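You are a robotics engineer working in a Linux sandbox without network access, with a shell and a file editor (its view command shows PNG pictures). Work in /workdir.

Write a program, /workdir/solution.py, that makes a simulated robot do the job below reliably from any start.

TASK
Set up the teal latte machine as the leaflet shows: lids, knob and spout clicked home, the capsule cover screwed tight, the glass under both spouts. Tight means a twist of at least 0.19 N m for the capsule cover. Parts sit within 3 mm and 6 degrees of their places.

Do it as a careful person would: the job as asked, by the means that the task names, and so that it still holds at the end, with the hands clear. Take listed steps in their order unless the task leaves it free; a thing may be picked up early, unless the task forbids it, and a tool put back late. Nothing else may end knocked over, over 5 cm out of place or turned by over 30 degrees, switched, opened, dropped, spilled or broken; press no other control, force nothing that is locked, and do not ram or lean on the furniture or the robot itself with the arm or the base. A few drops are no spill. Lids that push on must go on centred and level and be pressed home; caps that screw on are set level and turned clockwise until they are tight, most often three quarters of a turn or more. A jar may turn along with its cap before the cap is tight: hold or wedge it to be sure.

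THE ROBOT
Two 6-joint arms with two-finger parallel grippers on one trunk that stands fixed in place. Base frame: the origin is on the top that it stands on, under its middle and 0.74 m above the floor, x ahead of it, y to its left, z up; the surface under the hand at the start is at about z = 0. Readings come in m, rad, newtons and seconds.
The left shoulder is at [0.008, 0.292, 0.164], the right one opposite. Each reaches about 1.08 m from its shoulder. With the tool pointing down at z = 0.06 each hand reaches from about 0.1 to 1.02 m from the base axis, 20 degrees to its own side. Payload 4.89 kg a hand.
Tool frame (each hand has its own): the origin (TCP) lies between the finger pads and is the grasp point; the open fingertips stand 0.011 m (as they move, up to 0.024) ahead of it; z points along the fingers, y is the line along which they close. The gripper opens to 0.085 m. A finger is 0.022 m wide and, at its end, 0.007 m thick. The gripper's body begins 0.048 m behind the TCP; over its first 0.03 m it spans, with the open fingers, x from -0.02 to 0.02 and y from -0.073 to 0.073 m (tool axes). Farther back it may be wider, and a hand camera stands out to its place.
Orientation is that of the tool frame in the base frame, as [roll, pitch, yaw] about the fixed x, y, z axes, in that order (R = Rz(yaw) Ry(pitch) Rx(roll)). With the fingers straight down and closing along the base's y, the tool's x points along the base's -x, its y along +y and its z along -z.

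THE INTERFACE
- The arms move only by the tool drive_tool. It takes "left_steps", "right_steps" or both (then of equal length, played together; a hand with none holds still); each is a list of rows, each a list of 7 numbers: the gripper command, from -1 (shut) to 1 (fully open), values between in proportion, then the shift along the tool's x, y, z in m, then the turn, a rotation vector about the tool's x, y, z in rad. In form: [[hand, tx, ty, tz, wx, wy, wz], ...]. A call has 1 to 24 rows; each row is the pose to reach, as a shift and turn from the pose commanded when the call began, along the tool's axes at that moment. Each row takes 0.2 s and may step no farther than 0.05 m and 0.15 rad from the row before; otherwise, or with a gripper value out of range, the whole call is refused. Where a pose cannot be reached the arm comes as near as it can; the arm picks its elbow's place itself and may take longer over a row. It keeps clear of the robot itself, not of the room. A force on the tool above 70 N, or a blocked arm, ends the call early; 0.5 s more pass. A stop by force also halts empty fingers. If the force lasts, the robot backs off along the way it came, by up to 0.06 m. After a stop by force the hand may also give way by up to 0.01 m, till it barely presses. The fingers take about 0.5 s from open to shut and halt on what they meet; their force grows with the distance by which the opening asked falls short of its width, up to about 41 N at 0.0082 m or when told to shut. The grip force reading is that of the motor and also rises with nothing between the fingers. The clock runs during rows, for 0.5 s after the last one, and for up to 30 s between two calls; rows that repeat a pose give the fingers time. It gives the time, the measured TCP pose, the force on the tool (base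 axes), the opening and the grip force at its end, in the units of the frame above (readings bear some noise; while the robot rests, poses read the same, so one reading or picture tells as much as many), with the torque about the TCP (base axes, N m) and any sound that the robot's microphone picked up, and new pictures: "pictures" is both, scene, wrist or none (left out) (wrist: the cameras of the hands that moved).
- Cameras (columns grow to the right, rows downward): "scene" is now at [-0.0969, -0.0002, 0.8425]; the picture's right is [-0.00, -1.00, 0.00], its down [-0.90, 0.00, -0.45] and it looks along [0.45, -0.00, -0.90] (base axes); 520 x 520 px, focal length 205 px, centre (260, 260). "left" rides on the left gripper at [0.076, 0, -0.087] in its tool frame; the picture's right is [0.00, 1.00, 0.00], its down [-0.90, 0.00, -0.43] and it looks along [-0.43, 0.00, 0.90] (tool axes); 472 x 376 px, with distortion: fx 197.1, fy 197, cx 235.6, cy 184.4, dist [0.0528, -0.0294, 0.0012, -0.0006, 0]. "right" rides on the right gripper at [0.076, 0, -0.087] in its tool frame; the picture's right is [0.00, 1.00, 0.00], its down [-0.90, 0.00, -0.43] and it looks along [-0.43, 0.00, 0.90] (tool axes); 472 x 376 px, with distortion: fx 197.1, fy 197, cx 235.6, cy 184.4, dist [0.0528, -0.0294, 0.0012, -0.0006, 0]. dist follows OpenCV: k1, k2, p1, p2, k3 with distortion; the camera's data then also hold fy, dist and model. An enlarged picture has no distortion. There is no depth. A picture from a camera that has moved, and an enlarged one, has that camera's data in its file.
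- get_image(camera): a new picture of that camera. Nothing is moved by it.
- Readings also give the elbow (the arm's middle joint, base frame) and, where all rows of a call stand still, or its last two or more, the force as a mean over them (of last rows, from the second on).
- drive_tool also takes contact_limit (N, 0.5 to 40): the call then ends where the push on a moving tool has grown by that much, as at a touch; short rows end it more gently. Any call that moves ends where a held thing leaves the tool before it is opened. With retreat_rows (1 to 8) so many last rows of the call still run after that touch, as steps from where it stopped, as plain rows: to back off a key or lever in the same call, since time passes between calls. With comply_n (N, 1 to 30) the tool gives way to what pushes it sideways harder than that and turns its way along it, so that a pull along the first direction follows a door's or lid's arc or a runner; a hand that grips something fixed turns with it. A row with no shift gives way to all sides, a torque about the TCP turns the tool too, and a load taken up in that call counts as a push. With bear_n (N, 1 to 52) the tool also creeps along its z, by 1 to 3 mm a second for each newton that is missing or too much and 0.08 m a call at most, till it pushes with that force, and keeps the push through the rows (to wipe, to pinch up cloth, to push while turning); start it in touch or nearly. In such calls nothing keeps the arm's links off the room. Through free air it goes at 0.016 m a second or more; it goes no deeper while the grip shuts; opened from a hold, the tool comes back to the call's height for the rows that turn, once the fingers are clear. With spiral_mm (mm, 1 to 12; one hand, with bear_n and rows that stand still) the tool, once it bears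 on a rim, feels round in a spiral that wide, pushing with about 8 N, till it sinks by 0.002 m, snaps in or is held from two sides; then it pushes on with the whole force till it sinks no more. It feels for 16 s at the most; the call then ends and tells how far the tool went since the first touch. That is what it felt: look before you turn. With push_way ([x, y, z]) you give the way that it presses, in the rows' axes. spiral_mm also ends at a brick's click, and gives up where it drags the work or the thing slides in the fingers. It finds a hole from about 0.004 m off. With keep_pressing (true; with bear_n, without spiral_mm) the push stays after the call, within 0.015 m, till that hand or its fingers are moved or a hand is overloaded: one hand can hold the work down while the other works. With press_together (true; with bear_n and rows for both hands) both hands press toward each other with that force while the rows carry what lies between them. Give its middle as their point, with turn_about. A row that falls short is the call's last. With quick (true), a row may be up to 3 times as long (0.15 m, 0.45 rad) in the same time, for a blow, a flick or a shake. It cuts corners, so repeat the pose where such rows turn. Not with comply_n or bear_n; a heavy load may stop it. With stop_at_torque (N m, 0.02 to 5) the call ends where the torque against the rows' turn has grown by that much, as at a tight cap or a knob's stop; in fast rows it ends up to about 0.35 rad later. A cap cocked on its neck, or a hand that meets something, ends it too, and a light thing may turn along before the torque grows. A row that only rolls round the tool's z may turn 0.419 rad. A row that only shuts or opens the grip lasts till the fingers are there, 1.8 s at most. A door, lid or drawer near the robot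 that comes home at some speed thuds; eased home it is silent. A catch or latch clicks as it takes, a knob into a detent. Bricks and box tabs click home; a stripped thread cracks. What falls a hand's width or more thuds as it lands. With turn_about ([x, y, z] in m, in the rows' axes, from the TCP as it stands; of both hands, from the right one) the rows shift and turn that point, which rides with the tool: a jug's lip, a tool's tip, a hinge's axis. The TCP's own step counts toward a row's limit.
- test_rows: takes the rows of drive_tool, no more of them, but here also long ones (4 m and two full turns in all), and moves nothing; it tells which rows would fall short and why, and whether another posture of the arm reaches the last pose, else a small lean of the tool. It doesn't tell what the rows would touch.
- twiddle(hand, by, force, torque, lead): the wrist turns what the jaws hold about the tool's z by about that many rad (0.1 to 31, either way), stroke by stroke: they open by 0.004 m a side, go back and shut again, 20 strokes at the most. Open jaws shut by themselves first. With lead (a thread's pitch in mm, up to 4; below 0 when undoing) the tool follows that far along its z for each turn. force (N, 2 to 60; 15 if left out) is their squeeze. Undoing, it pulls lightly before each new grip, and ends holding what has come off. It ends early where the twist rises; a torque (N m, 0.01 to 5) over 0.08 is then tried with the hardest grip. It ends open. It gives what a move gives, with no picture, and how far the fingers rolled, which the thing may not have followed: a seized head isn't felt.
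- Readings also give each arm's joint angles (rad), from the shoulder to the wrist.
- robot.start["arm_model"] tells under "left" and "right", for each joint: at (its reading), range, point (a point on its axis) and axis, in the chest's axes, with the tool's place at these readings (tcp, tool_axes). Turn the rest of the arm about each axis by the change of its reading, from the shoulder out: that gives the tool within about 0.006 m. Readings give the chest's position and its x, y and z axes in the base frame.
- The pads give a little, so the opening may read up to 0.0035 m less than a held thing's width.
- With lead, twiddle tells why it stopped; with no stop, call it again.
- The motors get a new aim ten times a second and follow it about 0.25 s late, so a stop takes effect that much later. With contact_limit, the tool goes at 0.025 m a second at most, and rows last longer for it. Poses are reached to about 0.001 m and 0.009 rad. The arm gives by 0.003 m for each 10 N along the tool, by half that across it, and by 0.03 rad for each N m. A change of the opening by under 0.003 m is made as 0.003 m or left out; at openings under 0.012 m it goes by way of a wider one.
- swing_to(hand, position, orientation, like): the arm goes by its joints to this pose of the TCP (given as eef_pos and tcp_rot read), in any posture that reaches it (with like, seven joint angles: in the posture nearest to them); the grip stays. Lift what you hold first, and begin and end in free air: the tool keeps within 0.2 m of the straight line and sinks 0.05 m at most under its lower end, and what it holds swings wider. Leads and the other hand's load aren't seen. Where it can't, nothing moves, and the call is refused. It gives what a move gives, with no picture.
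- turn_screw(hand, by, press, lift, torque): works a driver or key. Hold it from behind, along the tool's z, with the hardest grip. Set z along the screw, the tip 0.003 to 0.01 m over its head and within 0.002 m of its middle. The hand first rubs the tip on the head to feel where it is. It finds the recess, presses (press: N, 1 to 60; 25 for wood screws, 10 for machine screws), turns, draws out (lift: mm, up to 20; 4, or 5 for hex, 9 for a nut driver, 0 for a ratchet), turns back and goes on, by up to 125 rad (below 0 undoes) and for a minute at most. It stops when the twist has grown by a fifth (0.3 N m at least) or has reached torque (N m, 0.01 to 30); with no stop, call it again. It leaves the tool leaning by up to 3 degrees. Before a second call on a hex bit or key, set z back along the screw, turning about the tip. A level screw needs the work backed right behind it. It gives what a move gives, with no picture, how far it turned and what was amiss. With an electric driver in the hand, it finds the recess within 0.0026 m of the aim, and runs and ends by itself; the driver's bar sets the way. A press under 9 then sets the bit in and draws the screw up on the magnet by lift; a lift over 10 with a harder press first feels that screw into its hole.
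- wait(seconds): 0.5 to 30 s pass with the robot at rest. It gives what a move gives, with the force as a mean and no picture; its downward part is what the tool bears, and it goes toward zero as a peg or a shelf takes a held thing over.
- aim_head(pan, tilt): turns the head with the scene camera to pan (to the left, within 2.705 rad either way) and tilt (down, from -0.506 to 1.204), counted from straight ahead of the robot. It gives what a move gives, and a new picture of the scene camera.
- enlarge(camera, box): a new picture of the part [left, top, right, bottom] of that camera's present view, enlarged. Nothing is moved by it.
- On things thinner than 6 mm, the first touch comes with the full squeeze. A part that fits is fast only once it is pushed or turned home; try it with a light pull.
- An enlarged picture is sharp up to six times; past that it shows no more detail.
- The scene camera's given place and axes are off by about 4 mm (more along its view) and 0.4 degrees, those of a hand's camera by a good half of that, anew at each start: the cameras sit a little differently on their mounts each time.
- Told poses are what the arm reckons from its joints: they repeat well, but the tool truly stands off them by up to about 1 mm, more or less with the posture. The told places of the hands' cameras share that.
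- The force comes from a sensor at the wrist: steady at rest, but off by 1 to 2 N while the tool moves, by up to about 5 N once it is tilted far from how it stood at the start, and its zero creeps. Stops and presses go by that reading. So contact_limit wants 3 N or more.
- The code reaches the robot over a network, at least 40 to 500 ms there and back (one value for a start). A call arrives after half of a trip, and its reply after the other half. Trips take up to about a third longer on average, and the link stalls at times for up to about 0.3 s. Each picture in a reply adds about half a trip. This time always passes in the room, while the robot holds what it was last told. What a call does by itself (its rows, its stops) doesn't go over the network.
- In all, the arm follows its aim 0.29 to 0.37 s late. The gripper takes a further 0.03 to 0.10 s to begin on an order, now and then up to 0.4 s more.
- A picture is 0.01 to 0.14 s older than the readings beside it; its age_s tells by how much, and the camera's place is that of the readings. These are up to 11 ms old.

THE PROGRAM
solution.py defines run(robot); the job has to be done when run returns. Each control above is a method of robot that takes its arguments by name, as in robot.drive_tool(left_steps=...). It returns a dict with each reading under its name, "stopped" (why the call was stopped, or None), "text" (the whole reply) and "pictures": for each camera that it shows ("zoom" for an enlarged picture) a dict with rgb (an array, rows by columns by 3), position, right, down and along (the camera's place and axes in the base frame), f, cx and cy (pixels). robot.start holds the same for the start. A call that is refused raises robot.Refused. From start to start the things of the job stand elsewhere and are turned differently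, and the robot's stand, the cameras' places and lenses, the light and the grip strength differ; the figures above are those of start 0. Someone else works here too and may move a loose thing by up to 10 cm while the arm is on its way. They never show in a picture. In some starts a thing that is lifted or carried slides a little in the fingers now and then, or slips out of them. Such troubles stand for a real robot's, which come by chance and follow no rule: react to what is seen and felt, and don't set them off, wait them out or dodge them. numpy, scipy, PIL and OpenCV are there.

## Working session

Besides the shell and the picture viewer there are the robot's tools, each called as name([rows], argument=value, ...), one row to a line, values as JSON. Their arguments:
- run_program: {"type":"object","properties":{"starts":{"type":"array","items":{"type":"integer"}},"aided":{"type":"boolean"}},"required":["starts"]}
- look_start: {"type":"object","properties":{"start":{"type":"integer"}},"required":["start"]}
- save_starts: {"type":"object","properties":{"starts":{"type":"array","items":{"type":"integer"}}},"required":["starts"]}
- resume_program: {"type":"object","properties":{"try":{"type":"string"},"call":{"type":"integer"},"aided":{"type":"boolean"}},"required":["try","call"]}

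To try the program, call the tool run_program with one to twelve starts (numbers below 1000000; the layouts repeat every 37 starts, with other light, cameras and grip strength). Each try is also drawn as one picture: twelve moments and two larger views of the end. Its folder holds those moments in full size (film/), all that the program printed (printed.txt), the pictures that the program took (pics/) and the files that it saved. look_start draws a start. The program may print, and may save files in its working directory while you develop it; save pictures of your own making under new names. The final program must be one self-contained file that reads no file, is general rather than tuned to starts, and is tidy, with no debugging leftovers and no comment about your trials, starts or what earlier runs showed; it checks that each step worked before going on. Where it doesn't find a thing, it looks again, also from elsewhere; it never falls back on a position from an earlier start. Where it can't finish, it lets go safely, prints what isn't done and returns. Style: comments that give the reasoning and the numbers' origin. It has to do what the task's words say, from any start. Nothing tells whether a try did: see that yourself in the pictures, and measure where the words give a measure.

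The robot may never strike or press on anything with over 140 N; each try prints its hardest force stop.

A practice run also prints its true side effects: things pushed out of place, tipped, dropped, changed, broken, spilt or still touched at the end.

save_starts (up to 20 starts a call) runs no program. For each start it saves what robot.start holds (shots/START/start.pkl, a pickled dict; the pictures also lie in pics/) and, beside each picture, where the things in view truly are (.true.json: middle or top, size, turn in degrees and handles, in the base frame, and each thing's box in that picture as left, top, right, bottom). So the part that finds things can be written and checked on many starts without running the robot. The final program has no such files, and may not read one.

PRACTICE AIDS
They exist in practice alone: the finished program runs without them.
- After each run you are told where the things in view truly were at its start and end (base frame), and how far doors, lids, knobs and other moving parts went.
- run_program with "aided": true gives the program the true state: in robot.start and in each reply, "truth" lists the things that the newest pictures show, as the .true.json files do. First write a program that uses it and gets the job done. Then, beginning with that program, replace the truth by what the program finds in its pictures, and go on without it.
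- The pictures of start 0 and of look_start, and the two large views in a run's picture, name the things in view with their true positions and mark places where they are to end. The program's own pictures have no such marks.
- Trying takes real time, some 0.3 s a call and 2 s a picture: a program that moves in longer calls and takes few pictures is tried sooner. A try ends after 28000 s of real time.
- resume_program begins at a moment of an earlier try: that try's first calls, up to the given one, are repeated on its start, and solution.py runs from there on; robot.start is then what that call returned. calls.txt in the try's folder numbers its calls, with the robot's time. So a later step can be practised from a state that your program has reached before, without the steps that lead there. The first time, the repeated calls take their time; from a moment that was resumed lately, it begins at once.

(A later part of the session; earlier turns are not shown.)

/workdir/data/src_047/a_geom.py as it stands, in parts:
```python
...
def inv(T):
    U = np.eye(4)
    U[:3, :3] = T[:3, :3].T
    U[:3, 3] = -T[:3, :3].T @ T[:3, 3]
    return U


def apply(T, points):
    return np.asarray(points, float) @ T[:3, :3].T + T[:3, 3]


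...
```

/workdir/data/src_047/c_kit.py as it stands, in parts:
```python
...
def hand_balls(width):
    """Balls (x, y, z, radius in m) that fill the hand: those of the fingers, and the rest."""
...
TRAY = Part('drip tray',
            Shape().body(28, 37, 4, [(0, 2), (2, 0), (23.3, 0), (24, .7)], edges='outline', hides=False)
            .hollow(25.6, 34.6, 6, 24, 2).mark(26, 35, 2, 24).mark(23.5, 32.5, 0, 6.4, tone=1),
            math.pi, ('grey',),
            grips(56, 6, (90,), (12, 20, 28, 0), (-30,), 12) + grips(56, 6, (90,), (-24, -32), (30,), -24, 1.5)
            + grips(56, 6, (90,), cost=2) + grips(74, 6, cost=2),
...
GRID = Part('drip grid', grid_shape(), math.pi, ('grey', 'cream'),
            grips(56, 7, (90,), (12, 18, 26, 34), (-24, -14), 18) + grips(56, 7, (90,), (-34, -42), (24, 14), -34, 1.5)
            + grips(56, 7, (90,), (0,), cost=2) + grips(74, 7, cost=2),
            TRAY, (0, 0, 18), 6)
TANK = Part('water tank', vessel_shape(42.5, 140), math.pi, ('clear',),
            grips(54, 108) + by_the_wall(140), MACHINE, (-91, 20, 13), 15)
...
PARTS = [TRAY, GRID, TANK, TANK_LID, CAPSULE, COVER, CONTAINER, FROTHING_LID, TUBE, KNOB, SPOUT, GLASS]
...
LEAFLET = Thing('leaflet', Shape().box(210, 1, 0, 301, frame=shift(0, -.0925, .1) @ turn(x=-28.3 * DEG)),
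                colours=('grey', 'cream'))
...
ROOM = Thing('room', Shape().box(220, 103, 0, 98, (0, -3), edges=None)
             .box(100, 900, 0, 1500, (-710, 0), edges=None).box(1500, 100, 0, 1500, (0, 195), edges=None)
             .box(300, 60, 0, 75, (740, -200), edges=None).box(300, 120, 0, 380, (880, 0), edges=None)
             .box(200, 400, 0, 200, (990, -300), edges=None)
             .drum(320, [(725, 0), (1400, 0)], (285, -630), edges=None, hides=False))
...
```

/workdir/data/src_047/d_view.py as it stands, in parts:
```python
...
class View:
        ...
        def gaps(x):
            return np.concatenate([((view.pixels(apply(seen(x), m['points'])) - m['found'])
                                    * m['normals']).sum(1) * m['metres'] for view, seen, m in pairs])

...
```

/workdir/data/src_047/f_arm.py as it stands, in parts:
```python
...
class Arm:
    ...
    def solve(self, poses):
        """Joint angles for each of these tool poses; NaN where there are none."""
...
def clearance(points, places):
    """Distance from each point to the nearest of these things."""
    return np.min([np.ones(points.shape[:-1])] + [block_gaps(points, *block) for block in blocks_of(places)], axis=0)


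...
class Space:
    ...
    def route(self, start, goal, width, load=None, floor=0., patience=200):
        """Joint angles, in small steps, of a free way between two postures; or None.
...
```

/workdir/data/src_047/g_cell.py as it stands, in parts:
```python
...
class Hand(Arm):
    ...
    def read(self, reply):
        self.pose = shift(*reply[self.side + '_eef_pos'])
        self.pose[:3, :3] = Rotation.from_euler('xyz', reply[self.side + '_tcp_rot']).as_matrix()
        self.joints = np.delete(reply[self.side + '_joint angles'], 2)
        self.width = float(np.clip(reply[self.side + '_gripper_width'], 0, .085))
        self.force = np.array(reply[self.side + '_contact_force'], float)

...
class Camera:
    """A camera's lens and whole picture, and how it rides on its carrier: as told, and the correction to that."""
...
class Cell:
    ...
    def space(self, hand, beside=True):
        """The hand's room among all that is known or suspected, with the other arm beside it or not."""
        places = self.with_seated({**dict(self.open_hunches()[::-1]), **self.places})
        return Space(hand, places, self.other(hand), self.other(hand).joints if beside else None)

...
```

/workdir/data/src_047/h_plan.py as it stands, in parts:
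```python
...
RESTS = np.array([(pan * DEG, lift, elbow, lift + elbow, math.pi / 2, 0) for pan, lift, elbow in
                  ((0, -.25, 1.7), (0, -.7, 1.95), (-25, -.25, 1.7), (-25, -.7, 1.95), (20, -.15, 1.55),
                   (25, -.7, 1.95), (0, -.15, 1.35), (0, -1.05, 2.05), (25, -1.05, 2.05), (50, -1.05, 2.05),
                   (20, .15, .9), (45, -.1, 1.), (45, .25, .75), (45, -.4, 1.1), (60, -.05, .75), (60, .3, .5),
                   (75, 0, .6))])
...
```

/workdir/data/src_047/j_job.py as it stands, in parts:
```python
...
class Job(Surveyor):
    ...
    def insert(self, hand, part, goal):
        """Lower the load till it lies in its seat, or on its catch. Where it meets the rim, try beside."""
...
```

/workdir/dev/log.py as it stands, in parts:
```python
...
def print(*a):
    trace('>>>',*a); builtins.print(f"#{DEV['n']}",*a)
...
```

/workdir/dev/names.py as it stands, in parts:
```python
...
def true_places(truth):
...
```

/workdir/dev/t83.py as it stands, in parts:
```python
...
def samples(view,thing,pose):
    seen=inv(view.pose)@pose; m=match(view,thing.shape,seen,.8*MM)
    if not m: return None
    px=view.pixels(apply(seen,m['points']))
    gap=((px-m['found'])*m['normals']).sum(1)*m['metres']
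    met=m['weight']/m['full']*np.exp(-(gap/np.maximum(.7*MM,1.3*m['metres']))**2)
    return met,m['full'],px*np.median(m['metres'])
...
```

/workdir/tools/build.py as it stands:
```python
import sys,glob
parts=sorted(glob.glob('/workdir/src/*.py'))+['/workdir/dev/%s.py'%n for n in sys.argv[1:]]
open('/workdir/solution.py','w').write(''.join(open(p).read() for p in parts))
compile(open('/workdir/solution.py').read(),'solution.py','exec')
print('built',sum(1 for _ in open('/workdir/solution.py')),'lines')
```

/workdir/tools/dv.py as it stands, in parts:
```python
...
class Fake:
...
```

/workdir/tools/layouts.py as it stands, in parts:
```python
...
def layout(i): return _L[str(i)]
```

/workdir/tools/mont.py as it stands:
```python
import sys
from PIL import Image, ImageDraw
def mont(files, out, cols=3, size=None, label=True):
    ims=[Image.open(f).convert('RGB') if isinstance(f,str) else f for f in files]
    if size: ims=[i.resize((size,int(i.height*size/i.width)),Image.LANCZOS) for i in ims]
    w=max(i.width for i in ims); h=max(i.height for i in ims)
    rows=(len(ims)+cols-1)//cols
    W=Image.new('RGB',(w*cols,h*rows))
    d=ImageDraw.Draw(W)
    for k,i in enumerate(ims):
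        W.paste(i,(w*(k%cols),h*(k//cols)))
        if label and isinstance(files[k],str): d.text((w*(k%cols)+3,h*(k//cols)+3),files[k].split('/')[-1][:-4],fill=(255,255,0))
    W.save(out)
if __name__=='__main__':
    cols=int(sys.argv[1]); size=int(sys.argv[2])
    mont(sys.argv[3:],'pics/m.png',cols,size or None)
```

```bash
cd /workdir && python3 - <<'E'
import json,glob,sys
sys.path.insert(0,'tools')
from mont import *
sel=[]
for f in sorted(glob.glob('runs/047_start1131/pics/*.json')):
    n=int(f.split('/')[-1][:3])
    if 170<=n<=212: 
        d=json.load(open(f)); print(f.split('/')[-1],[round(x,3) for x in d['position']],[round(x,2) for x in d['along']],round(d['f']))
        if d['f']<700 and d['position'][1]>-.1: sel.append(f[:-4]+'png')
mont(sel,'pics/m.png',3,470)
E
```

```text
170_zoom.json [-0.094, 0.003, 0.845] [0.48, 0.02, -0.88] 645
173_zoom.json [0.422, 0.305, 0.274] [0.3, -0.3, -0.9] 464
177_zoom.json [0.42, 0.307, 0.215] [0.31, -0.3, -0.9] 308
180_zoom.json [0.42, 0.306, 0.273] [0.3, -0.3, -0.9] 264
181_zoom.json [0.367, -0.286, 0.468] [0.43, 0.0, -0.9] 440
182_zoom.json [-0.094, 0.003, 0.845] [0.48, 0.02, -0.88] 1327
183_zoom.json [-0.094, 0.003, 0.845] [0.48, 0.02, -0.88] 1311
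184_zoom.json [-0.094, 0.003, 0.845] [0.48, 0.02, -0.88] 1311
185_zoom.json [0.367, -0.286, 0.468] [0.43, 0.0, -0.9] 1052
186_zoom.json [0.367, -0.286, 0.468] [0.43, 0.0, -0.9] 944
187_zoom.json [-0.094, 0.003, 0.845] [0.48, 0.02, -0.88] 1311
188_zoom.json [-0.094, 0.003, 0.845] [0.48, 0.02, -0.88] 645
192_zoom.json [0.34, 0.154, 0.279] [0.03, -0.42, -0.91] 262
193_zoom.json [0.34, 0.154, 0.279] [0.03, -0.42, -0.91] 777
202_zoom.json [0.339, 0.155, 0.277] [0.02, -0.44, -0.9] 438
203_zoom.json [0.339, 0.155, 0.277] [0.02, -0.44, -0.9] 275
205_zoom.json [0.339, 0.155, 0.277] [0.02, -0.44, -0.9] 1206
206_zoom.json [-0.094, 0.003, 0.845] [0.48, 0.02, -0.88] 1311
207_zoom.json [-0.094, 0.003, 0.845] [0.48, 0.02, -0.88] 1311
208_zoom.json [0.367, -0.286, 0.468] [0.43, 0.0, -0.9] 1052
209_zoom.json [0.367, -0.286, 0.468] [0.43, 0.0, -0.9] 944
210_zoom.json [0.339, 0.155, 0.277] [0.02, -0.44, -0.9] 1217
211_zoom.json [-0.094, 0.003, 0.845] [0.48, 0.02, -0.88] 1311
212_zoom.json [-0.094, 0.003, 0.845] [0.48, 0.02, -0.88] 652
```

View /workdir/pics/m.png

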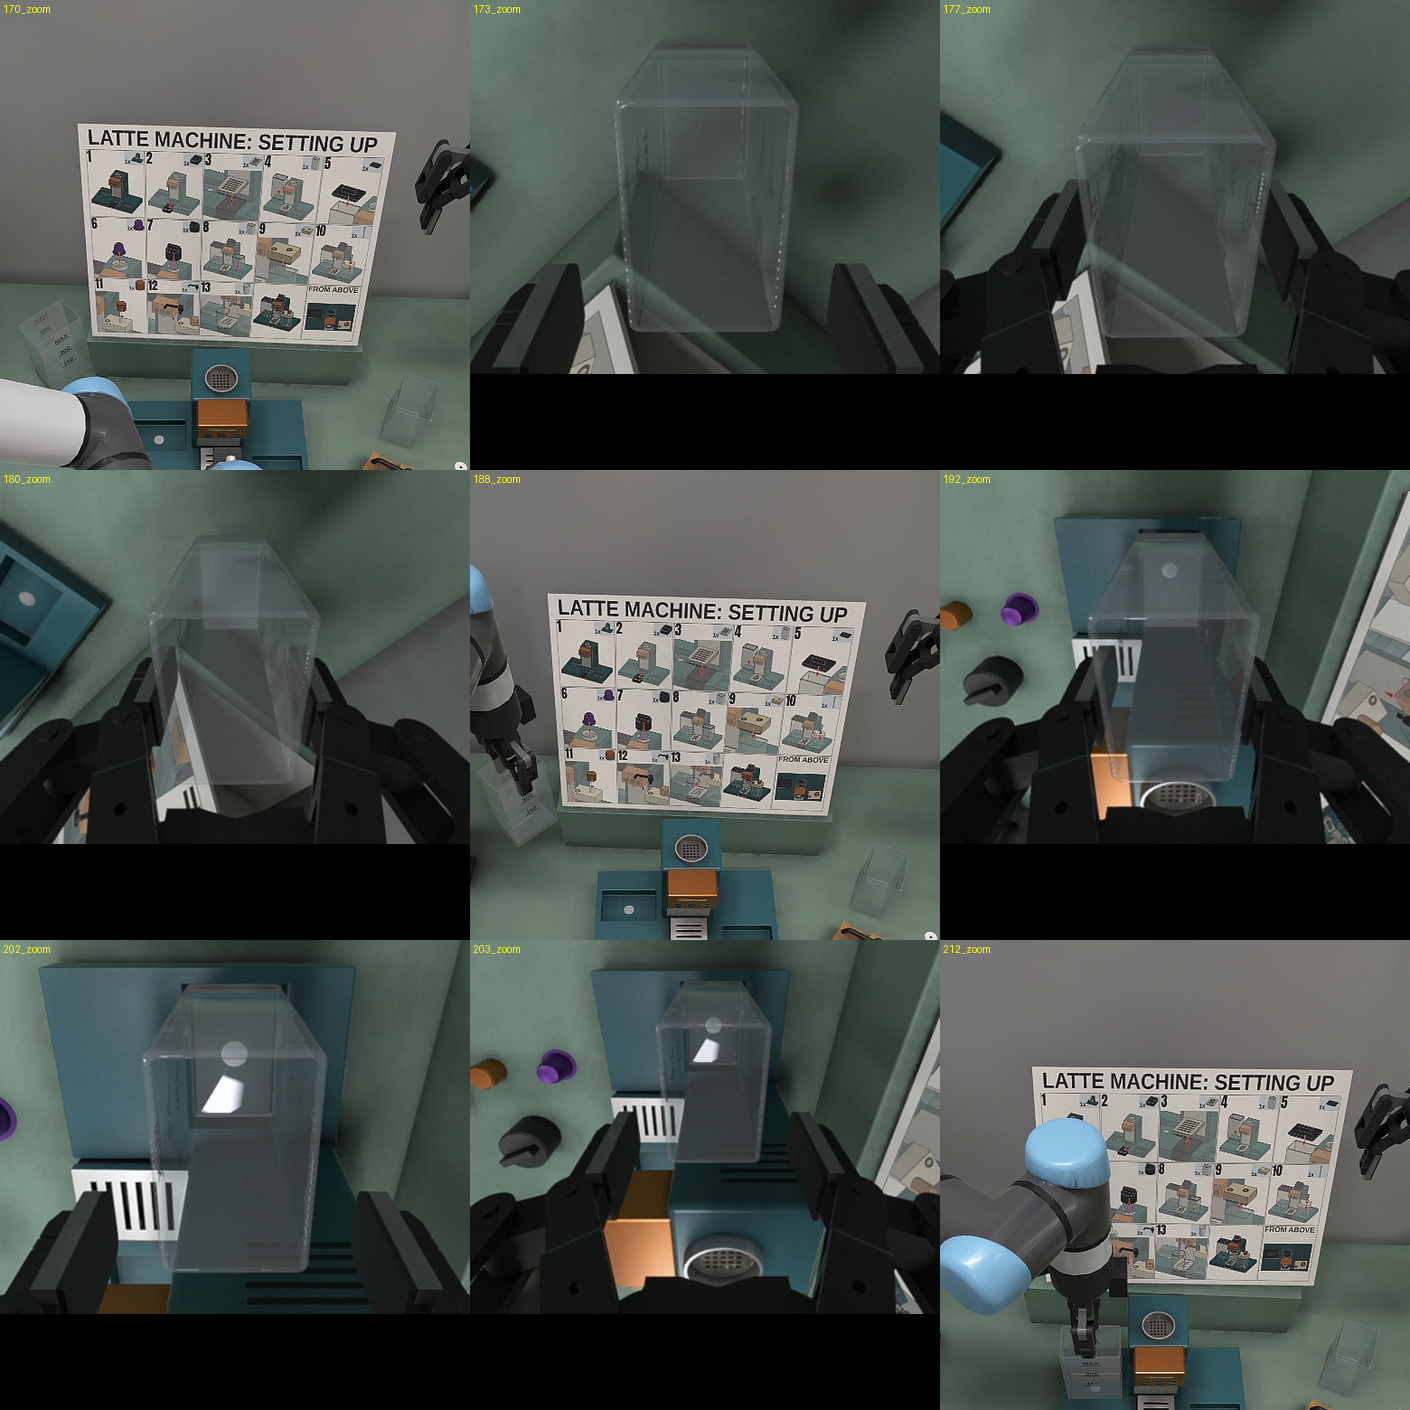

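```bash
cd /workdir && grep -n "hull" -A8 src/b_shape.py | head -40; cat > dev/t107.py <<'E'
__name__='x'
exec(open('/workdir/dev/t2.py').read())
import json
j=Job(Fake(0)); j.places.update(true_places(layout(21).values()))
for part in (TRAY,GRID): j.places[part]=j.places[part.host]@part.seat; j.seated.append(part)
L,R=j.hands; R.joints=RESTS[0]
def tool(n):
    d=json.load(open(f'runs/047_start1131/pics/{n}_zoom.json')); d['rgb']=None
    return Camera(d,np.eye(4)).on_carrier@inv(L.camera.on_carrier)
T=j.places.pop(TANK); L.load=TANK,inv(tool(177))@T; L.pose=tool(180); L.joints=L.solve(L.pose)[0]; L.width=.054
way=j.route(L,L.solve(tool(192))[0])
poses,links=L.links(way)
print([(p.name,len(p.shape.hull)) for p in PARTS])
sp=j.space(L)
for k in range(0,len(way),2):
    P=poses[k]; pts=apply(P@L.load[1],TANK.shape.samples[:,:3]); f,b=hand_balls(.054)
    lf={LEAFLET:j.places[LEAFLET]}
    print(k,P[:3,3]*1e3,'tank-leaflet %.0f tank-riser %.0f hand %.0f links %.0f | planner %.0f'%(clearance(pts,lf).min()*1e3,clearance(pts,{ROOM:j.places[ROOM]}).min()*1e3,(clearance(apply(P,b[:,:3]),lf)-b[:,3]).min()*1e3,(clearance(links[k],lf)-L.BULK).min()*1e3,sp.gaps(way[k],.054,L.load)[0]*1e3))
E
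python3 dev/t107.py
```

```text
154:    def hull(self):
155-        """At most 80 points, spread evenly over the edges."""
156-        points = self.samples[:, :3]
157-        chosen, gaps = [], np.full(len(points), np.inf)
158-        while len(chosen) < 80 and gaps.max() > 3 * MM:
159-            chosen.append(points[gaps.argmax()])
160-            gaps = np.minimum(gaps, np.linalg.norm(points - chosen[-1], axis=1))
161-        return np.array(chosen)
162-
[('drip tray', 80), ('drip grid', 80), ('water tank', 80), ('tank lid', 80), ('capsule', 80), ('capsule cover', 80), ('milk container', 80), ('frothing lid', 80), ('suction tube', 80), ('froth knob', 80), ('milk spout', 80), ('glass', 80)]
0 [473.23 253.55 185.33] tank-leaflet 15 tank-riser 5 hand 55 links 101 | planner 4
2 [473.78 253.51 201.18] tank-leaflet 15 tank-riser 5 hand 62 links 107 | planner 4
4 [473.6  253.52 217.23] tank-leaflet 15 tank-riser 5 hand 69 links 114 | planner 4
6 [473.23 253.55 225.33] tank-leaflet 15 tank-riser 5 hand 73 links 118 | planner 5
8 [473.76 253.51 241.22] tank-leaflet 15 tank-riser 16 hand 79 links 125 | planner 15
10 [473.58 253.52 257.26] tank-leaflet 17 tank-riser 32 hand 86 links 132 | planner 19
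12 [473.23 253.55 265.33] tank-leaflet 20 tank-riser 40 hand 90 links 136 | planner 20
14 [473.74 253.51 281.26] tank-leaflet 24 tank-riser 56 hand 97 links 144 | planner 23
16 [473.57 253.53 297.29] tank-leaflet 30 tank-riser 72 hand 105 links 154 | planner 28
18 [473.23 253.55 305.33] tank-leaflet 33 tank-riser 80 hand 108 links 159 | planner 31
20 [473.72 253.51 321.3 ] tank-leaflet 39 tank-riser 96 hand 114 links 169 | planner 37
22 [473.56 253.53 337.32] tank-leaflet 45 tank-riser 112 hand 120 links 180 | planner 43
24 [473.23 253.55 345.33] tank-leaflet 48 tank-riser 120 hand 123 links 186 | planner 46
26 [467.29 233.14 329.54] tank-leaflet 32 tank-riser 104 hand 108 links 174 | planner 30
28 [459.67 213.03 313.75] tank-leaflet 19 tank-riser 88 hand 97 links 166 | planner 18
30 [450.41 193.37 297.99] tank-leaflet 21 tank-riser 72 hand 88 links 162 | planner 20
32 [439.53 174.3  282.29] tank-leaflet 24 tank-riser 56 hand 85 links 163 | planner 23
34 [427.1  155.96 266.67] tank-leaflet 30 tank-riser 41 hand 87 links 166 | planner 29
36 [413.16 138.49 251.16] tank-leaflet 36 tank-riser 30 hand 91 links 172 | planner 29
38 [397.81 122.02 235.8 ] tank-leaflet 47 tank-riser 35 hand 97 links 178 | planner 35
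40 [381.11 106.67 220.59] tank-leaflet 65 tank-riser 53 hand 104 links 186 | planner 30
42 [363.18  92.56 205.58] tank-leaflet 86 tank-riser 73 hand 113 links 194 | planner 18
44 [344.12  79.8  190.79] tank-leaflet 107 tank-riser 95 hand 123 links 204 | planner 9
```

```bash
cd /workdir && cat > solution.py <<'E'
def run(robot):
    for r in (robot.start, robot.get_image(camera='scene')):
        print([(t['name'], t['centre'], t['yaw']) for t in r.get('truth') or [] if t['name'] in ('leaflet', 'tall water tank')])
    print({k: robot.start[k] for k in ('time', 'left_eef_pos', 'left_tcp_rot', 'left_contact_force', 'stopped')})
E
python3 - <<'E'
import json,glob,sys
sys.path.insert(0,'tools')
from mont import *
fs=sorted(glob.glob('runs/047_start1141/pics/*_zoom.json'),key=lambda f:int(f.split('/')[-1].split('_')[0]))
calls=[int(l.split()[0]) for l in open('runs/047_start1141/calls.txt') if 'enlarge' in l]
print(len(fs),len(calls))
sel=[]
for c,f in zip(calls,fs):
    if 465<=c<=503 or 705<=c<=746:
        d=json.load(open(f)); print(c,f.split('/')[-1],[round(x,4) for x in d['position']],[round(x,2) for x in d['along']],round(d['f']))
        if d['position'][2]<.4: sel.append(f[:-4]+'png')
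mont(sel,'pics/m.png',4,370)
E
```

```text
281 281
467 517_zoom.json [0.2421, -0.2788, 0.1703] [0.17, -0.07, -0.98] 1073
470 520_zoom.json [0.2414, -0.278, 0.1333] [0.18, -0.07, -0.98] 820
477 527_zoom.json [0.2417, -0.2786, 0.17] [0.17, -0.07, -0.98] 633
478 528_zoom.json [-0.0919, -0.0013, 0.8475] [0.51, -0.01, -0.86] 1395
479 529_zoom.json [-0.0919, -0.0013, 0.8475] [0.51, -0.01, -0.86] 1395
480 530_zoom.json [-0.0919, -0.0013, 0.8475] [0.51, -0.01, -0.86] 663
483 533_zoom.json [0.2739, -0.1928, 0.3149] [0.18, 0.04, -0.98] 633
484 534_zoom.json [0.2739, -0.1928, 0.3149] [0.18, 0.04, -0.98] 616
491 541_zoom.json [0.2707, -0.1961, 0.2792] [0.16, 0.05, -0.98] 633
499 550_zoom.json [0.272, -0.1959, 0.2792] [0.16, 0.05, -0.98] 633
503 554_zoom.json [0.2685, -0.1947, 0.2788] [0.17, 0.05, -0.98] 633
708 764_zoom.json [0.2694, -0.1962, 0.2794] [0.16, 0.04, -0.99] 629
716 772_zoom.json [0.27, -0.1968, 0.2797] [0.15, 0.05, -0.99] 629
724 780_zoom.json [0.2768, -0.1943, 0.2783] [0.15, 0.04, -0.99] 629
```

resume_program(try="047_start1131", call=159, aided=true)

```text
start 1131: the program ran to its end; ended at 320 s after 1 calls; force stops 0; side effects: lm tank is still touched; picture: runs/048_start1131/film.png
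truly, at the start (base frame, m): teal latte machine middle [0.329, -0.014, 0.092], turned -87.0 degrees; small drip tray middle [0.109, 0.124, 0.012], turned 149.0 degrees; drip grid middle [0.238, 0.256, 0.007], turned -147.0 degrees; tall water tank middle [0.474, 0.252, 0.07], turned -45.0 degrees; purple coffee capsule middle [0.178, 0.021, 0.013], turned 110.0 degrees; short milk container middle [0.394, -0.318, 0.048], turned -19.0 degrees; suction tube middle [0.26, -0.344, 0.069], turned -122.0 degrees; latte glass middle [0.254, 0.416, 0.038], turned -78.0 degrees; water tank lid middle [0.407, 0.391, 0.013], turned 90.0 degrees; capsule cover middle [0.135, -0.075, 0.023], turned -154.0 degrees; frothing lid middle [0.084, -0.252, 0.015], turned -173.0 degrees; froth knob middle [0.105, 0.012, 0.011], turned 68.0 degrees; milk spout middle [0.298, -0.283, 0.038], turned -122.0 degrees; leaflet middle [0.574, -0.02, 0.233], turned -90.0 degrees; letter d middle [0.393, -0.496, 0.038], turned -90.0 degrees; letter e middle [0.393, -0.542, 0.038], turned -90.0 degrees
truly, at the end (base frame, m): teal latte machine middle [0.329, -0.014, 0.092], turned -87.0 degrees; small drip tray middle [0.283, -0.019, 0.02], turned -88.0 degrees; drip grid middle [0.283, -0.02, 0.033], turned 92.0 degrees; tall water tank middle [0.414, 0.149, 0.165], turned -68.0 degrees; purple coffee capsule middle [0.178, 0.021, 0.013], turned 110.0 degrees; short milk container middle [0.394, -0.318, 0.048], turned -19.0 degrees; suction tube middle [0.26, -0.344, 0.069], turned -122.0 degrees; latte glass middle [0.254, 0.416, 0.038], turned -78.0 degrees; water tank lid middle [0.407, 0.391, 0.013], turned 90.0 degrees; capsule cover middle [0.135, -0.075, 0.023], turned -154.0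 degrees; frothing lid middle [0.084, -0.252, 0.015], turned -173.0 degrees; froth knob middle [0.105, 0.012, 0.011], turned 68.0 degrees; milk spout middle [0.298, -0.283, 0.038], turned -122.0 degrees; leaflet middle [0.582, -0.046, 0.233], turned -88.0 degrees; drying block middle [0.284, -0.305, 0.018], turned -122.0 degrees; letter d middle [0.393, -0.496, 0.038], turned -90.0 degrees
[('tall water tank', [0.414, 0.149, 0.165], -68.0), ('leaflet', [0.582, -0.046, 0.233], -88.0)]
[('tall water tank', [0.414, 0.149, 0.165], -68.0), ('leaflet', [0.582, -0.046, 0.233], -88.0)]
{'time': 319.9, 'left_eef_pos': [0.4138, 0.1491, 0.2234], 'left_tcp_rot': [-3.14, 0.007, 1.951], 'left_contact_force': [0.0, 0.9, -1.0], 'stopped': None}
```

View /workdir/pics/m.png

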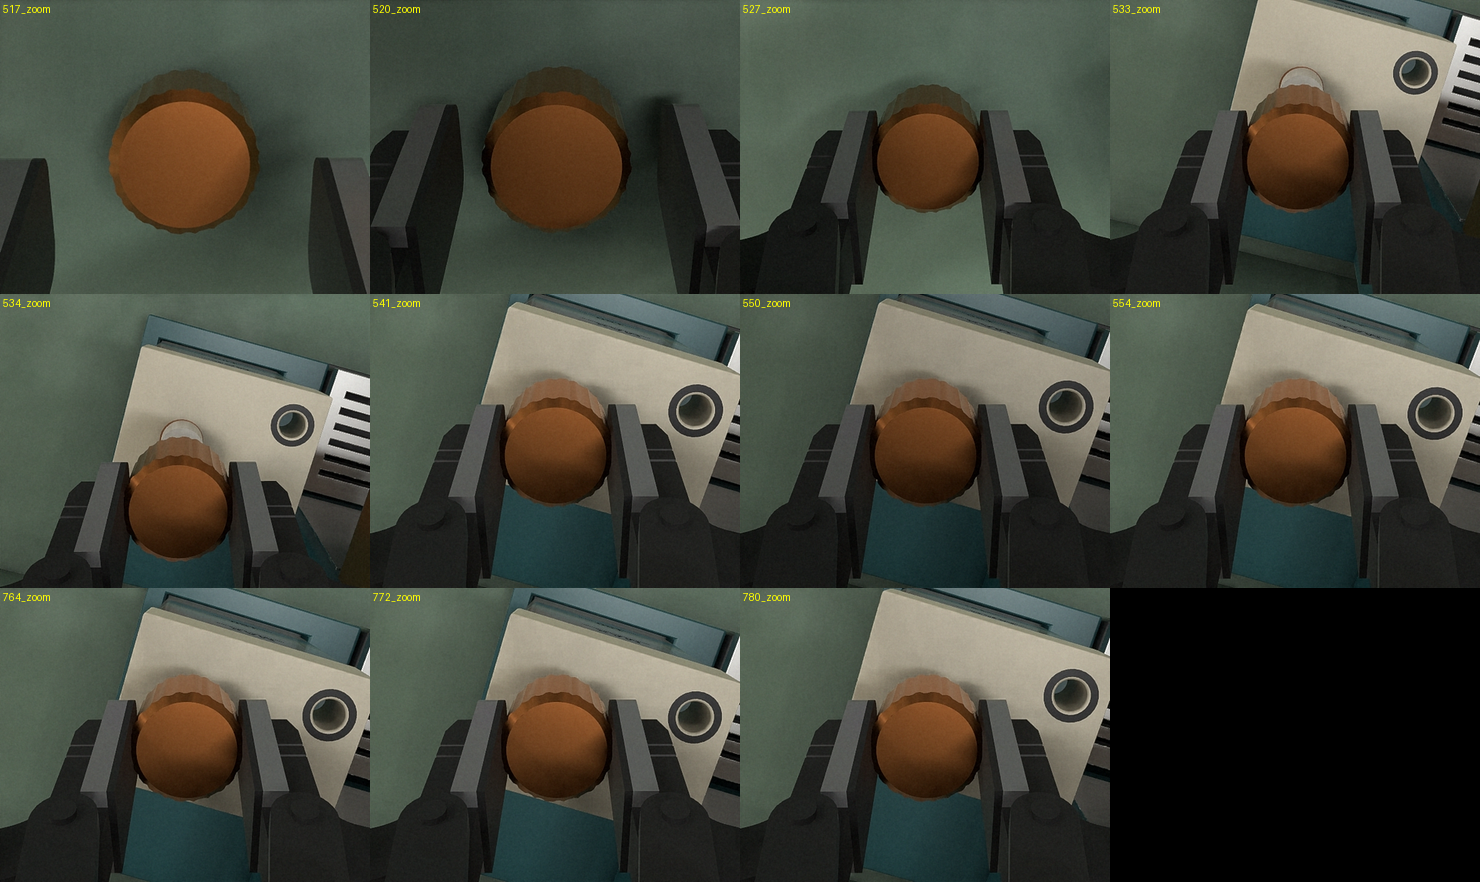

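```bash
cd /workdir && python3 tools/build.py && ls -la runs/046_start31/ runs/046_start33 | grep pkl; ls runs/*/log.pkl | wc -l; cat src/e_find.py
```

```text
built 2642 lines
39


# ---------------------------------------------------------- finding things

# The job's share of the bench, in cells of 1 cm.
CELLS = np.array([(x, y, 0) for x in np.arange(-.03, .7, .01) for y in np.arange(-.54, .63, .01)])
# Hues as log(red / green) and log(blue / green), less those of the bench's top in the same
# picture. That takes out the light and the camera's colour cast.
HUES = [('bench', 0, 0), ('clear', .03, .06), ('grey', .15, .12), ('cream', .19, .02), ('teal', -.3, .15),
        ('teal', -.1, .16), ('brown', .36, -.23), ('brown', .58, -.45), ('purple', .6, .85)]
# A shape that lies right has 0.6 to 0.9 of its edges met, one that lies wrong less than half.
SEEN = .5
# The merit of a right guess is 0.5 to 0.8; a wrong one gets near that only on another thing, which that then claims.
FOUND = .45
# How far a first guess may be off: shift (m) and turn (rad) in level axes, the camera's own errors included.
GUESSED = np.array([5, 5, 1.5, .3, .3, 4]) * MM_DEG
# The same, as a rule and at the worst, by a camera whose mount is known: on the bench, and stuck in a hole or a seat.
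ON_BENCH = np.array([[4, 4, .7, .15, .15, 3], [6, 6, .3, 0, 0, 5]]) * MM_DEG
STUCK = np.array([[3, 3, .7, 1.5, 1.5, 3], [3, 3, .7, 2.5, 2.5, 5]]) * MM_DEG
# Leaning on something, by a guess that is made in steps of 12 degrees.
HEAPED = np.array([[3, 3, 3, 3, 3, 3], [4, 4, 5, 6, 6, 4]]) * MM_DEG
# Just let go in its seat. Between the pads, with y from one to the other; a round head may also roll there.
LET_GO = np.array([[2, 2, 1.5, 1.5, 1.5, 2], [4, 4, 3, 4, 4, 4]]) * MM_DEG
IN_HAND = np.array([[.4, .6, .5, .4, .3, .5], [4, .6, 5, .6, 5, .6]]) * MM_DEG
BY_ITS_HEAD = np.array([[.4, .6, .5, .4, .3, .5], [4, .6, 5, 2, 3, 4]]) * MM_DEG
# Closing in on a seat: the whole machine, and then the host with its play.
AS_A_WHOLE = np.array([1.5, 1.5, .7, .15, .15, .7]) * MM_DEG
WITH_PLAY = np.array([[1, 1, .4, .1, .1, .7], [2, 2, .5, .2, .2, 1.2]]) * MM_DEG
# The grid after a jolt: in its tray, or with one side 6 mm up on the tray's rim.
JOLTED = np.array([[2, 2, 1.5, 2.5, 2.5, 2], [5, 5, 3, 5, 5, 6]]) * MM_DEG


def without(places, *things):
    return {thing: pose for thing, pose in places.items() if thing not in things}


def at(image, pixels):
    return image[np.rint(pixels[:, 1]).astype(int), np.rint(pixels[:, 0]).astype(int)]


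class Search:
    """One view, made ready for trying a thing at many places: its hues, and its edges where nothing known shows."""

    def __init__(self, view):
        # The tolerances below, which count in pixels, suit at most 0.9 of them to the millimetre.
        sight = np.r_[(view.size / 2 - view.centre) / view.f, 1]
        scale = view.f * max(-sight @ view.pose[2, :3], .3) / view.pose[2, 3]
        self.view = view = view.shrunk(min(1., 900 / scale))
        self.cells = CELLS[clearance(CELLS + 3 * MM * UP, without(view.places, BENCH)) > 8 * MM]
        self.open = self.unexplained()
        hues = view.tints(1.2, 8)[..., 1:]
        bare = at(hues, self.showing(0)[1])
        bare = bare[::1 + len(bare) // 400]
        # The bench's top has one hue all over, so that is the commonest.
        alike = np.linalg.norm(bare[:, None] - bare, axis=2) < .03
        bench = np.median(bare[alike[alike.sum(1).argmax()]], 0) if len(bare) else 0
        self.hue = self.open * np.argmin([((hues - bench - np.float32(hue[1:])) ** 2).sum(2) for hue in HUES], 0)
        view.crests[:, ~self.open] = UNSEEN

    def unexplained(self):
        """The pixels that show neither the robot nor a thing that is known."""
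        view = self.view
        columns, rows = view.size // 4
        grid = (np.dstack(np.meshgrid(range(columns), range(rows))).reshape(-1, 2) + .5) * view.size / (columns, rows)
        rays = np.c_[(grid - view.centre) / view.f, np.ones(len(grid))]
        depths = view.pose[2, 3] / np.maximum(-rays @ view.pose[2, :3], .2)
        free = np.uint8(~view.hidden(rays * depths[:, None])).reshape(rows, columns)
        free = cv2.resize(free, tuple(view.size), interpolation=cv2.INTER_NEAREST) > 0
        free[[0, -1]] = free[:, [0, -1]] = False
        return free

    def showing(self, height):
        """The points at this height over the free cells that show in the view, with their pixels and depths."""
        points = self.cells + height * UP
        in_camera = apply(inv(self.view.pose), points)
        pixels = self.view.pixels(in_camera)
        keep = self.view.inside(pixels) & (in_camera[:, 2] > .05)
        keep[keep] = at(self.open, pixels[keep])
        return points[keep], pixels[keep], in_camera[keep, 2]

    def blobs(self, colours, height, radius, fill):
        """The points at this height where a patch of about this radius has these colours, the likeliest first.

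        A thin thing fills only so much of the patch.
        """
        points, pixels, depths = self.showing(height)
        sums = cv2.integral(np.uint8(np.isin(self.hue, [k for k, hue in enumerate(HUES) if hue[0] in colours])))

        def share(reach):
            half = np.maximum(reach * self.view.f / depths, 1.5)[:, None]
            low, high = (np.clip(np.rint(pixels + side * half), 0, self.view.size) for side in (-1, 1))
            a, b, c, d = (at(sums, np.c_[x[:, 0], y[:, 1]]) for x in (low, high) for y in (low, high))
            return (a - b - c + d) / (high - low).prod(1)

        # A wall has the colour all round, a part only in the middle.
        merits = share(.45 * radius) + share(.8 * radius) - 1.5 * share(2 * radius)
        for _ in range(6):
            if merits.max(initial=0) < .3 * fill:
                return
            best = points[merits.argmax()]
            yield best
            merits[np.linalg.norm(points - best, axis=1) < max(.8 * radius, .025)] = 0

    def guesses(self, thing, rest, yaws, spot=None, reach=.02):
        """(share of its edges that are roughly met, pose) for a thing that rests in this way, the best first.

        It is tried within reach of this spot, or else of wherever its colours show.
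        """
        hull = apply(rest, thing.shape.hull)
        middle = (hull.min(0) + hull.max(0)) / 2
        radius = np.hypot(*(hull - middle)[:, :2].T).max()
        fill = min(1., .8 * cv2.contourArea(cv2.convexHull(np.float32(hull[:, :2] / radius))))
        step, reach = max(2.5 * MM, radius / 40, reach / 18), max(reach, .5 * radius)
        steps = np.arange(-reach, reach + MM, step)
        camera, out = inv(self.view.pose), []
        offsets = np.array([(x, y, 0) for x in steps for y in steps])
        # The capsule's underside is of grey foil.
        colours = thing.colours + ('grey',) * (thing is CAPSULE and fallen(rest))
        for blob in self.blobs(colours, middle[2], radius, fill) if spot is None else [spot]:
            best = 0, None
            for yaw in np.arange(yaws[0], yaws[1] + 1e-3, min(2.2 * step / radius, 20 * DEG)):
                pose = standing(*blob[:2], yaw) @ shift(-middle[0], -middle[1]) @ rest
                _, points, normals, weight = self.view.facing(thing.shape, camera @ pose)
                some = np.s_[::1 + len(points) // 80]
                shifted = points[some] + offsets[:, None] @ camera[:3, :3].T
                met = self.view.roughly_met(shifted, normals[some], weight[some])
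                best = max(best, (met.max(), shift(*offsets[met.argmax()]) @ pose), key=lambda guess: guess[0])
            out.append(best)
        return sorted(out, key=lambda guess: -guess[0])


def middle_of(thing, pose):
    """A level frame in the middle of a thing."""
    return shift(*apply(pose, thing.shape.hull).mean(0))


def kept_level(thing, pose, found):
    """The pose, slid and turned over what it stands on as far as it was found to be."""
    before, after = middle_of(thing, pose), middle_of(thing, found)
    return standing(*after[:2, 3], yaw_of(found @ inv(pose)), before[2, 3]) @ inv(before) @ pose


def judge(views, thing, pose):
    """A thing's pose by the best of these views, the share of its edges that they meet, and how much they show.

    The last is 1 for each sharp view of the whole thing.
    """
    shares = np.array([visible(view, thing.shape, pose) for view in views])
    # A view is sharp with 0.8 pixels to the millimetre, or with 40 across the thing.
    scales = np.array([view.f / norm(view.pose[:3, 3] - pose[:3, 3]) for view in views])
    weights = shares ** 2 * np.minimum(1, scales * max(1 / 800, thing.radius / 60))
    best = [k for k in np.argsort(-weights)[:3] if shares[k] > .4]
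    if not best:
        return pose, 0., 0.
    reaches = max(7, 60 * thing.radius), 5, 3, 2, 1.2
    fits = [refit(views[k], thing.shape, pose, GUESSED, reaches, middle_of(thing, pose)) for k in best]
    met = np.average([met for _, met in fits], weights=weights[best])
    return kept_level(thing, pose, fits[0][0]), met, weights[best].sum()


def merit(met, shown):
    """The share of a thing's edges that are met, drawn towards chance where little of it shows."""
    return (met * shown + UNSEEN * .2) / (shown + .2)


def candidates(rests, views):
    """(merit, thing, pose) for all that looks like a thing in one of its rests, the best first."""
    guesses, judged = [], []
    for search in map(Search, views):
        for thing, rest, yaws in rests:
            guesses += [(rough, thing, pose) for rough, pose in search.guesses(thing, rest, yaws)[:3] if rough > .3]
    for _, thing, pose in sorted(guesses, key=lambda guess: -guess[0]):
        if not any(other is thing and alike(thing, pose, found) for _, other, found in judged):
            found, met, shown = judge(views, thing, pose)
            judged.append((merit(met, shown), thing, found))
    return sorted(judged, key=lambda candidate: -candidate[0])


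def find_leaflet(view, pose):
    """The leaflet's pose by a view of the scene camera; this pose, if it doesn't show."""
    view.places = without(view.places, LEAFLET, ROOM)
    fits = [(pose, SEEN), judge([view], LEAFLET, pose)]
    # Its panels repeat every 84 mm and have a printed frame: a fit that lies on those meets up to 0.9 of the edges.
    if fits[1][1] < .93:
        guesses = [pose] + [guess for *_, guess in candidates([(LEAFLET, *LEAFLET.rests[0])], [view])[:2]]
        fits += [judge([view], LEAFLET, guess @ shift(.084 * step, back))
                 for guess in guesses for step in range(-2, 3) for back in (-.015, 0, .015)]
    return max(fits, key=lambda result: result[1] - .3 * norm(result[0][:3, 3] - pose[:3, 3]))[0]


def locate(view, thing, pose):
    """A thing's pose by a sharp view, from a guess up to 12 mm off, and the share of its edges met."""
    if not lies_flat(thing, pose):
        return seek(view, thing.shape, pose, STUCK, middle_of(thing, pose))
    found, met = seek(view, thing.shape, pose, ON_BENCH, middle_of(thing, pose))
    return kept_level(thing, pose, found), met


def identify(view, rests, hunch):
    """(merit, thing, pose) for the thing, in one of its rests, that best explains a sharp view of a hunch's place."""
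    def fitted(guesses):
        fits = [(thing, *locate(view, thing, pose)) for thing, pose in guesses]
        return [(merit(met, visible(view, thing.shape, pose) ** 2), thing, pose, met)
                for thing, pose, met in fits if vacant(thing, pose, view.places)]

    def evidence(rival):
        """The edges that are met beyond what a wrong attitude meets. Most things that fall stay upright."""
        _, thing, pose, met = rival
        return view.edges(thing.shape, inv(view.pose) @ pose)[4].sum() * (met - .35) * (1 if fallen(pose) else 1.15)

    search, spot = Search(view), middle_of(*hunch)[:3, 3]
    guesses = sorted(((rough, thing, pose) for thing, rest, yaws in rests
                      for rough, pose in search.guesses(thing, rest, yaws, spot)), key=lambda guess: -guess[0])
    rivals = fitted([hunch] + [guess[1:] for guess in guesses[:5]])
    _, best, *_ = max(rivals, key=lambda rival: rival[0], default=(0, None))
    # The share of edges that are met would favour an attitude that shows nothing but an outline.
    rivals += fitted([(thing, pose) for _, thing, pose in guesses[5:] if thing is best])
    worth, thing, pose = max((rival for rival in rivals if rival[1] is best), key=evidence, default=(0, *hunch))[:3]
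    return worth, thing, floor_first(view, thing, pose) if thing in (TANK, CONTAINER) else pose


def heaps(part):
    """The rests of a part that lies on the machine's base, 28 mm up, or that leans on something."""
    for rest, _ in part.rests + part.falls:
        yield raised(rest, .028)
        for lean, axis in itertools.product((12, -12, 24, -24, 36, -36), np.eye(3)[:2]):
            pose = turn(*axis * lean * DEG) @ rest
            yield raised(pose, -part.shape.heights(pose)[0])


def rummage(views, part, hunch):
    """(merit, pose) for a fallen part within 60 mm of this pose, even if something holds it off the bench.

    With so many attitudes to choose from, one picture always offers a wrong one that fits. Several have to agree.
    """
    def gap(pose):
        return clearance(apply(pose, part.shape.samples[::4, :3]), without(views[0].places, BENCH)).min()

    def agreed(pose, ray):
        about = middle_of(part, pose)
        terms = [(view, part.shape, lambda x, seen=inv(view.pose) @ about: seen @ nudge(x) @ inv(about) @ pose)
                 for view in views]
        # How far off it lies along its first line of sight is the least certain.
        x, met = max((fit(terms, HEAPED[1], (6, 4, 3, 2, 1.2, .8, .8), np.r_[ray * depth, 0, 0, 0])
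                      for depth in (-.012, 0, .012)), key=lambda result: result[1])
        pose = about @ nudge(x) @ inv(about) @ pose
        return merit(met, sum(visible(view, part.shape, pose) ** 2 for view in views) / 2), pose

    found = [agreed(hunch, UP)]
    for view in views[:2]:
        bare = copy.copy(view)
        bare.places = {}
        search, spot = Search(bare), middle_of(part, hunch)[:3, 3]
        guesses = [guess for rest in heaps(part) for guess in search.guesses(part, rest, (0, 2 * math.pi), spot, .06)]
        touching = [guess for guess in guesses if abs(gap(guess[1])) < .011]
        for _, pose in sorted(touching, key=lambda guess: -guess[0])[:6]:
            pose, _ = seek(view, part.shape, pose, HEAPED, middle_of(part, pose), 0)
            found.append(agreed(pose, unit(pose[:3, 3] - view.pose[:3, 3])))
    possible = [(worth, pose) for worth, pose in found if gap(pose) > -6 * MM and part.shape.heights(pose)[0] > -4 * MM]
    worth, pose = max(possible, key=lambda result: result[0] - .05 * fallen(result[1]), default=(0, hunch))
    return worth, floor_first(views[0], part, pose) if part in (TANK, CONTAINER) else pose


def floor_first(view, vessel, pose):
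    """A vessel's pose, turned end for end if it lies and its floor shows at the other end.

    Both ends have the same outline, but the floor darkens the last 4 mm of the upper wall, by 2 to 20 %.
    Seen aslant, that band is up to 7 mm wide.
    """
    up, half = np.rint(pose[2, :2]), vessel.shape.blocks[0][1][:2]
    wall = [[(*(up + side * up[::-1]) * half, z) for side in np.linspace(-.7, .7, 40)] for z in np.arange(2.5, 9) * MM]

    def band(pose):
        pixels = np.float32(view.project(apply(pose, wall)))
        light = cv2.remap(view.tints(.8, 8), pixels, None, cv2.INTER_LINEAR)[..., 0]
        return np.median(light[2:] - light[:-2], axis=1).max()

    other = pose @ shift(z=vessel.height) @ turn(*up * math.pi)
    return other if norm(up) == 1 and band(other) > band(pose) + .015 else pose


def alike(thing, a, b):
    step = inv(a) @ b
    return norm(step[:3, 3]) < 5 * MM and lean_of(step) < .2 and abs(wrap(yaw_of(step), thing.period or 1e-9)) < .1


def on_bench(thing, pose):
    return thing.shape.heights(pose)[0] < 3.5 * MM


def lies_flat(thing, pose):
    """Whether a thing rests on the bench alone, in one of its own attitudes."""
    return on_bench(thing, pose) and any(norm(pose[2, :3] - rest[2, :3]) < .06 for rest, _ in thing.rests + thing.falls)


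def fallen(pose):
    return lean_of(pose) > 45 * DEG


def vacant(thing, pose, places):
    """Whether none of these things stands on the bench where this one would."""
    if ROOM in places and thing in PARTS:
        # The riser's place is known only to 10 mm.
        riser = blocks_of({ROOM: places[ROOM]})[0]
        if block_gaps(middle_of(thing, pose)[:3, 3], *riser) < -10 * MM:
            return False
    points = np.vstack([thing.shape.hull, [frame[:3, 3] for frame, _ in thing.shape.blocks]])
    others = {other: there for other, there in without(places, BENCH, ROOM).items() if on_bench(other, there)}
    # A thin thing can't reach deep into another one, so those are compared by their footprints.
    own, *prints = [cv2.convexHull(np.float32(apply(there, other.shape.hull)[:, :2] / MM))
                    for other, there in [(thing, pose), *without(others, MACHINE, MAST).items()]]
    shared = any(cv2.intersectConvexConvex(own, other)[0] > .4 * min(map(cv2.contourArea, (own, other)))
                 for other in prints)
    return not on_bench(thing, pose) or not shared and clearance(apply(pose, points), others).min() > -3 * MM
```

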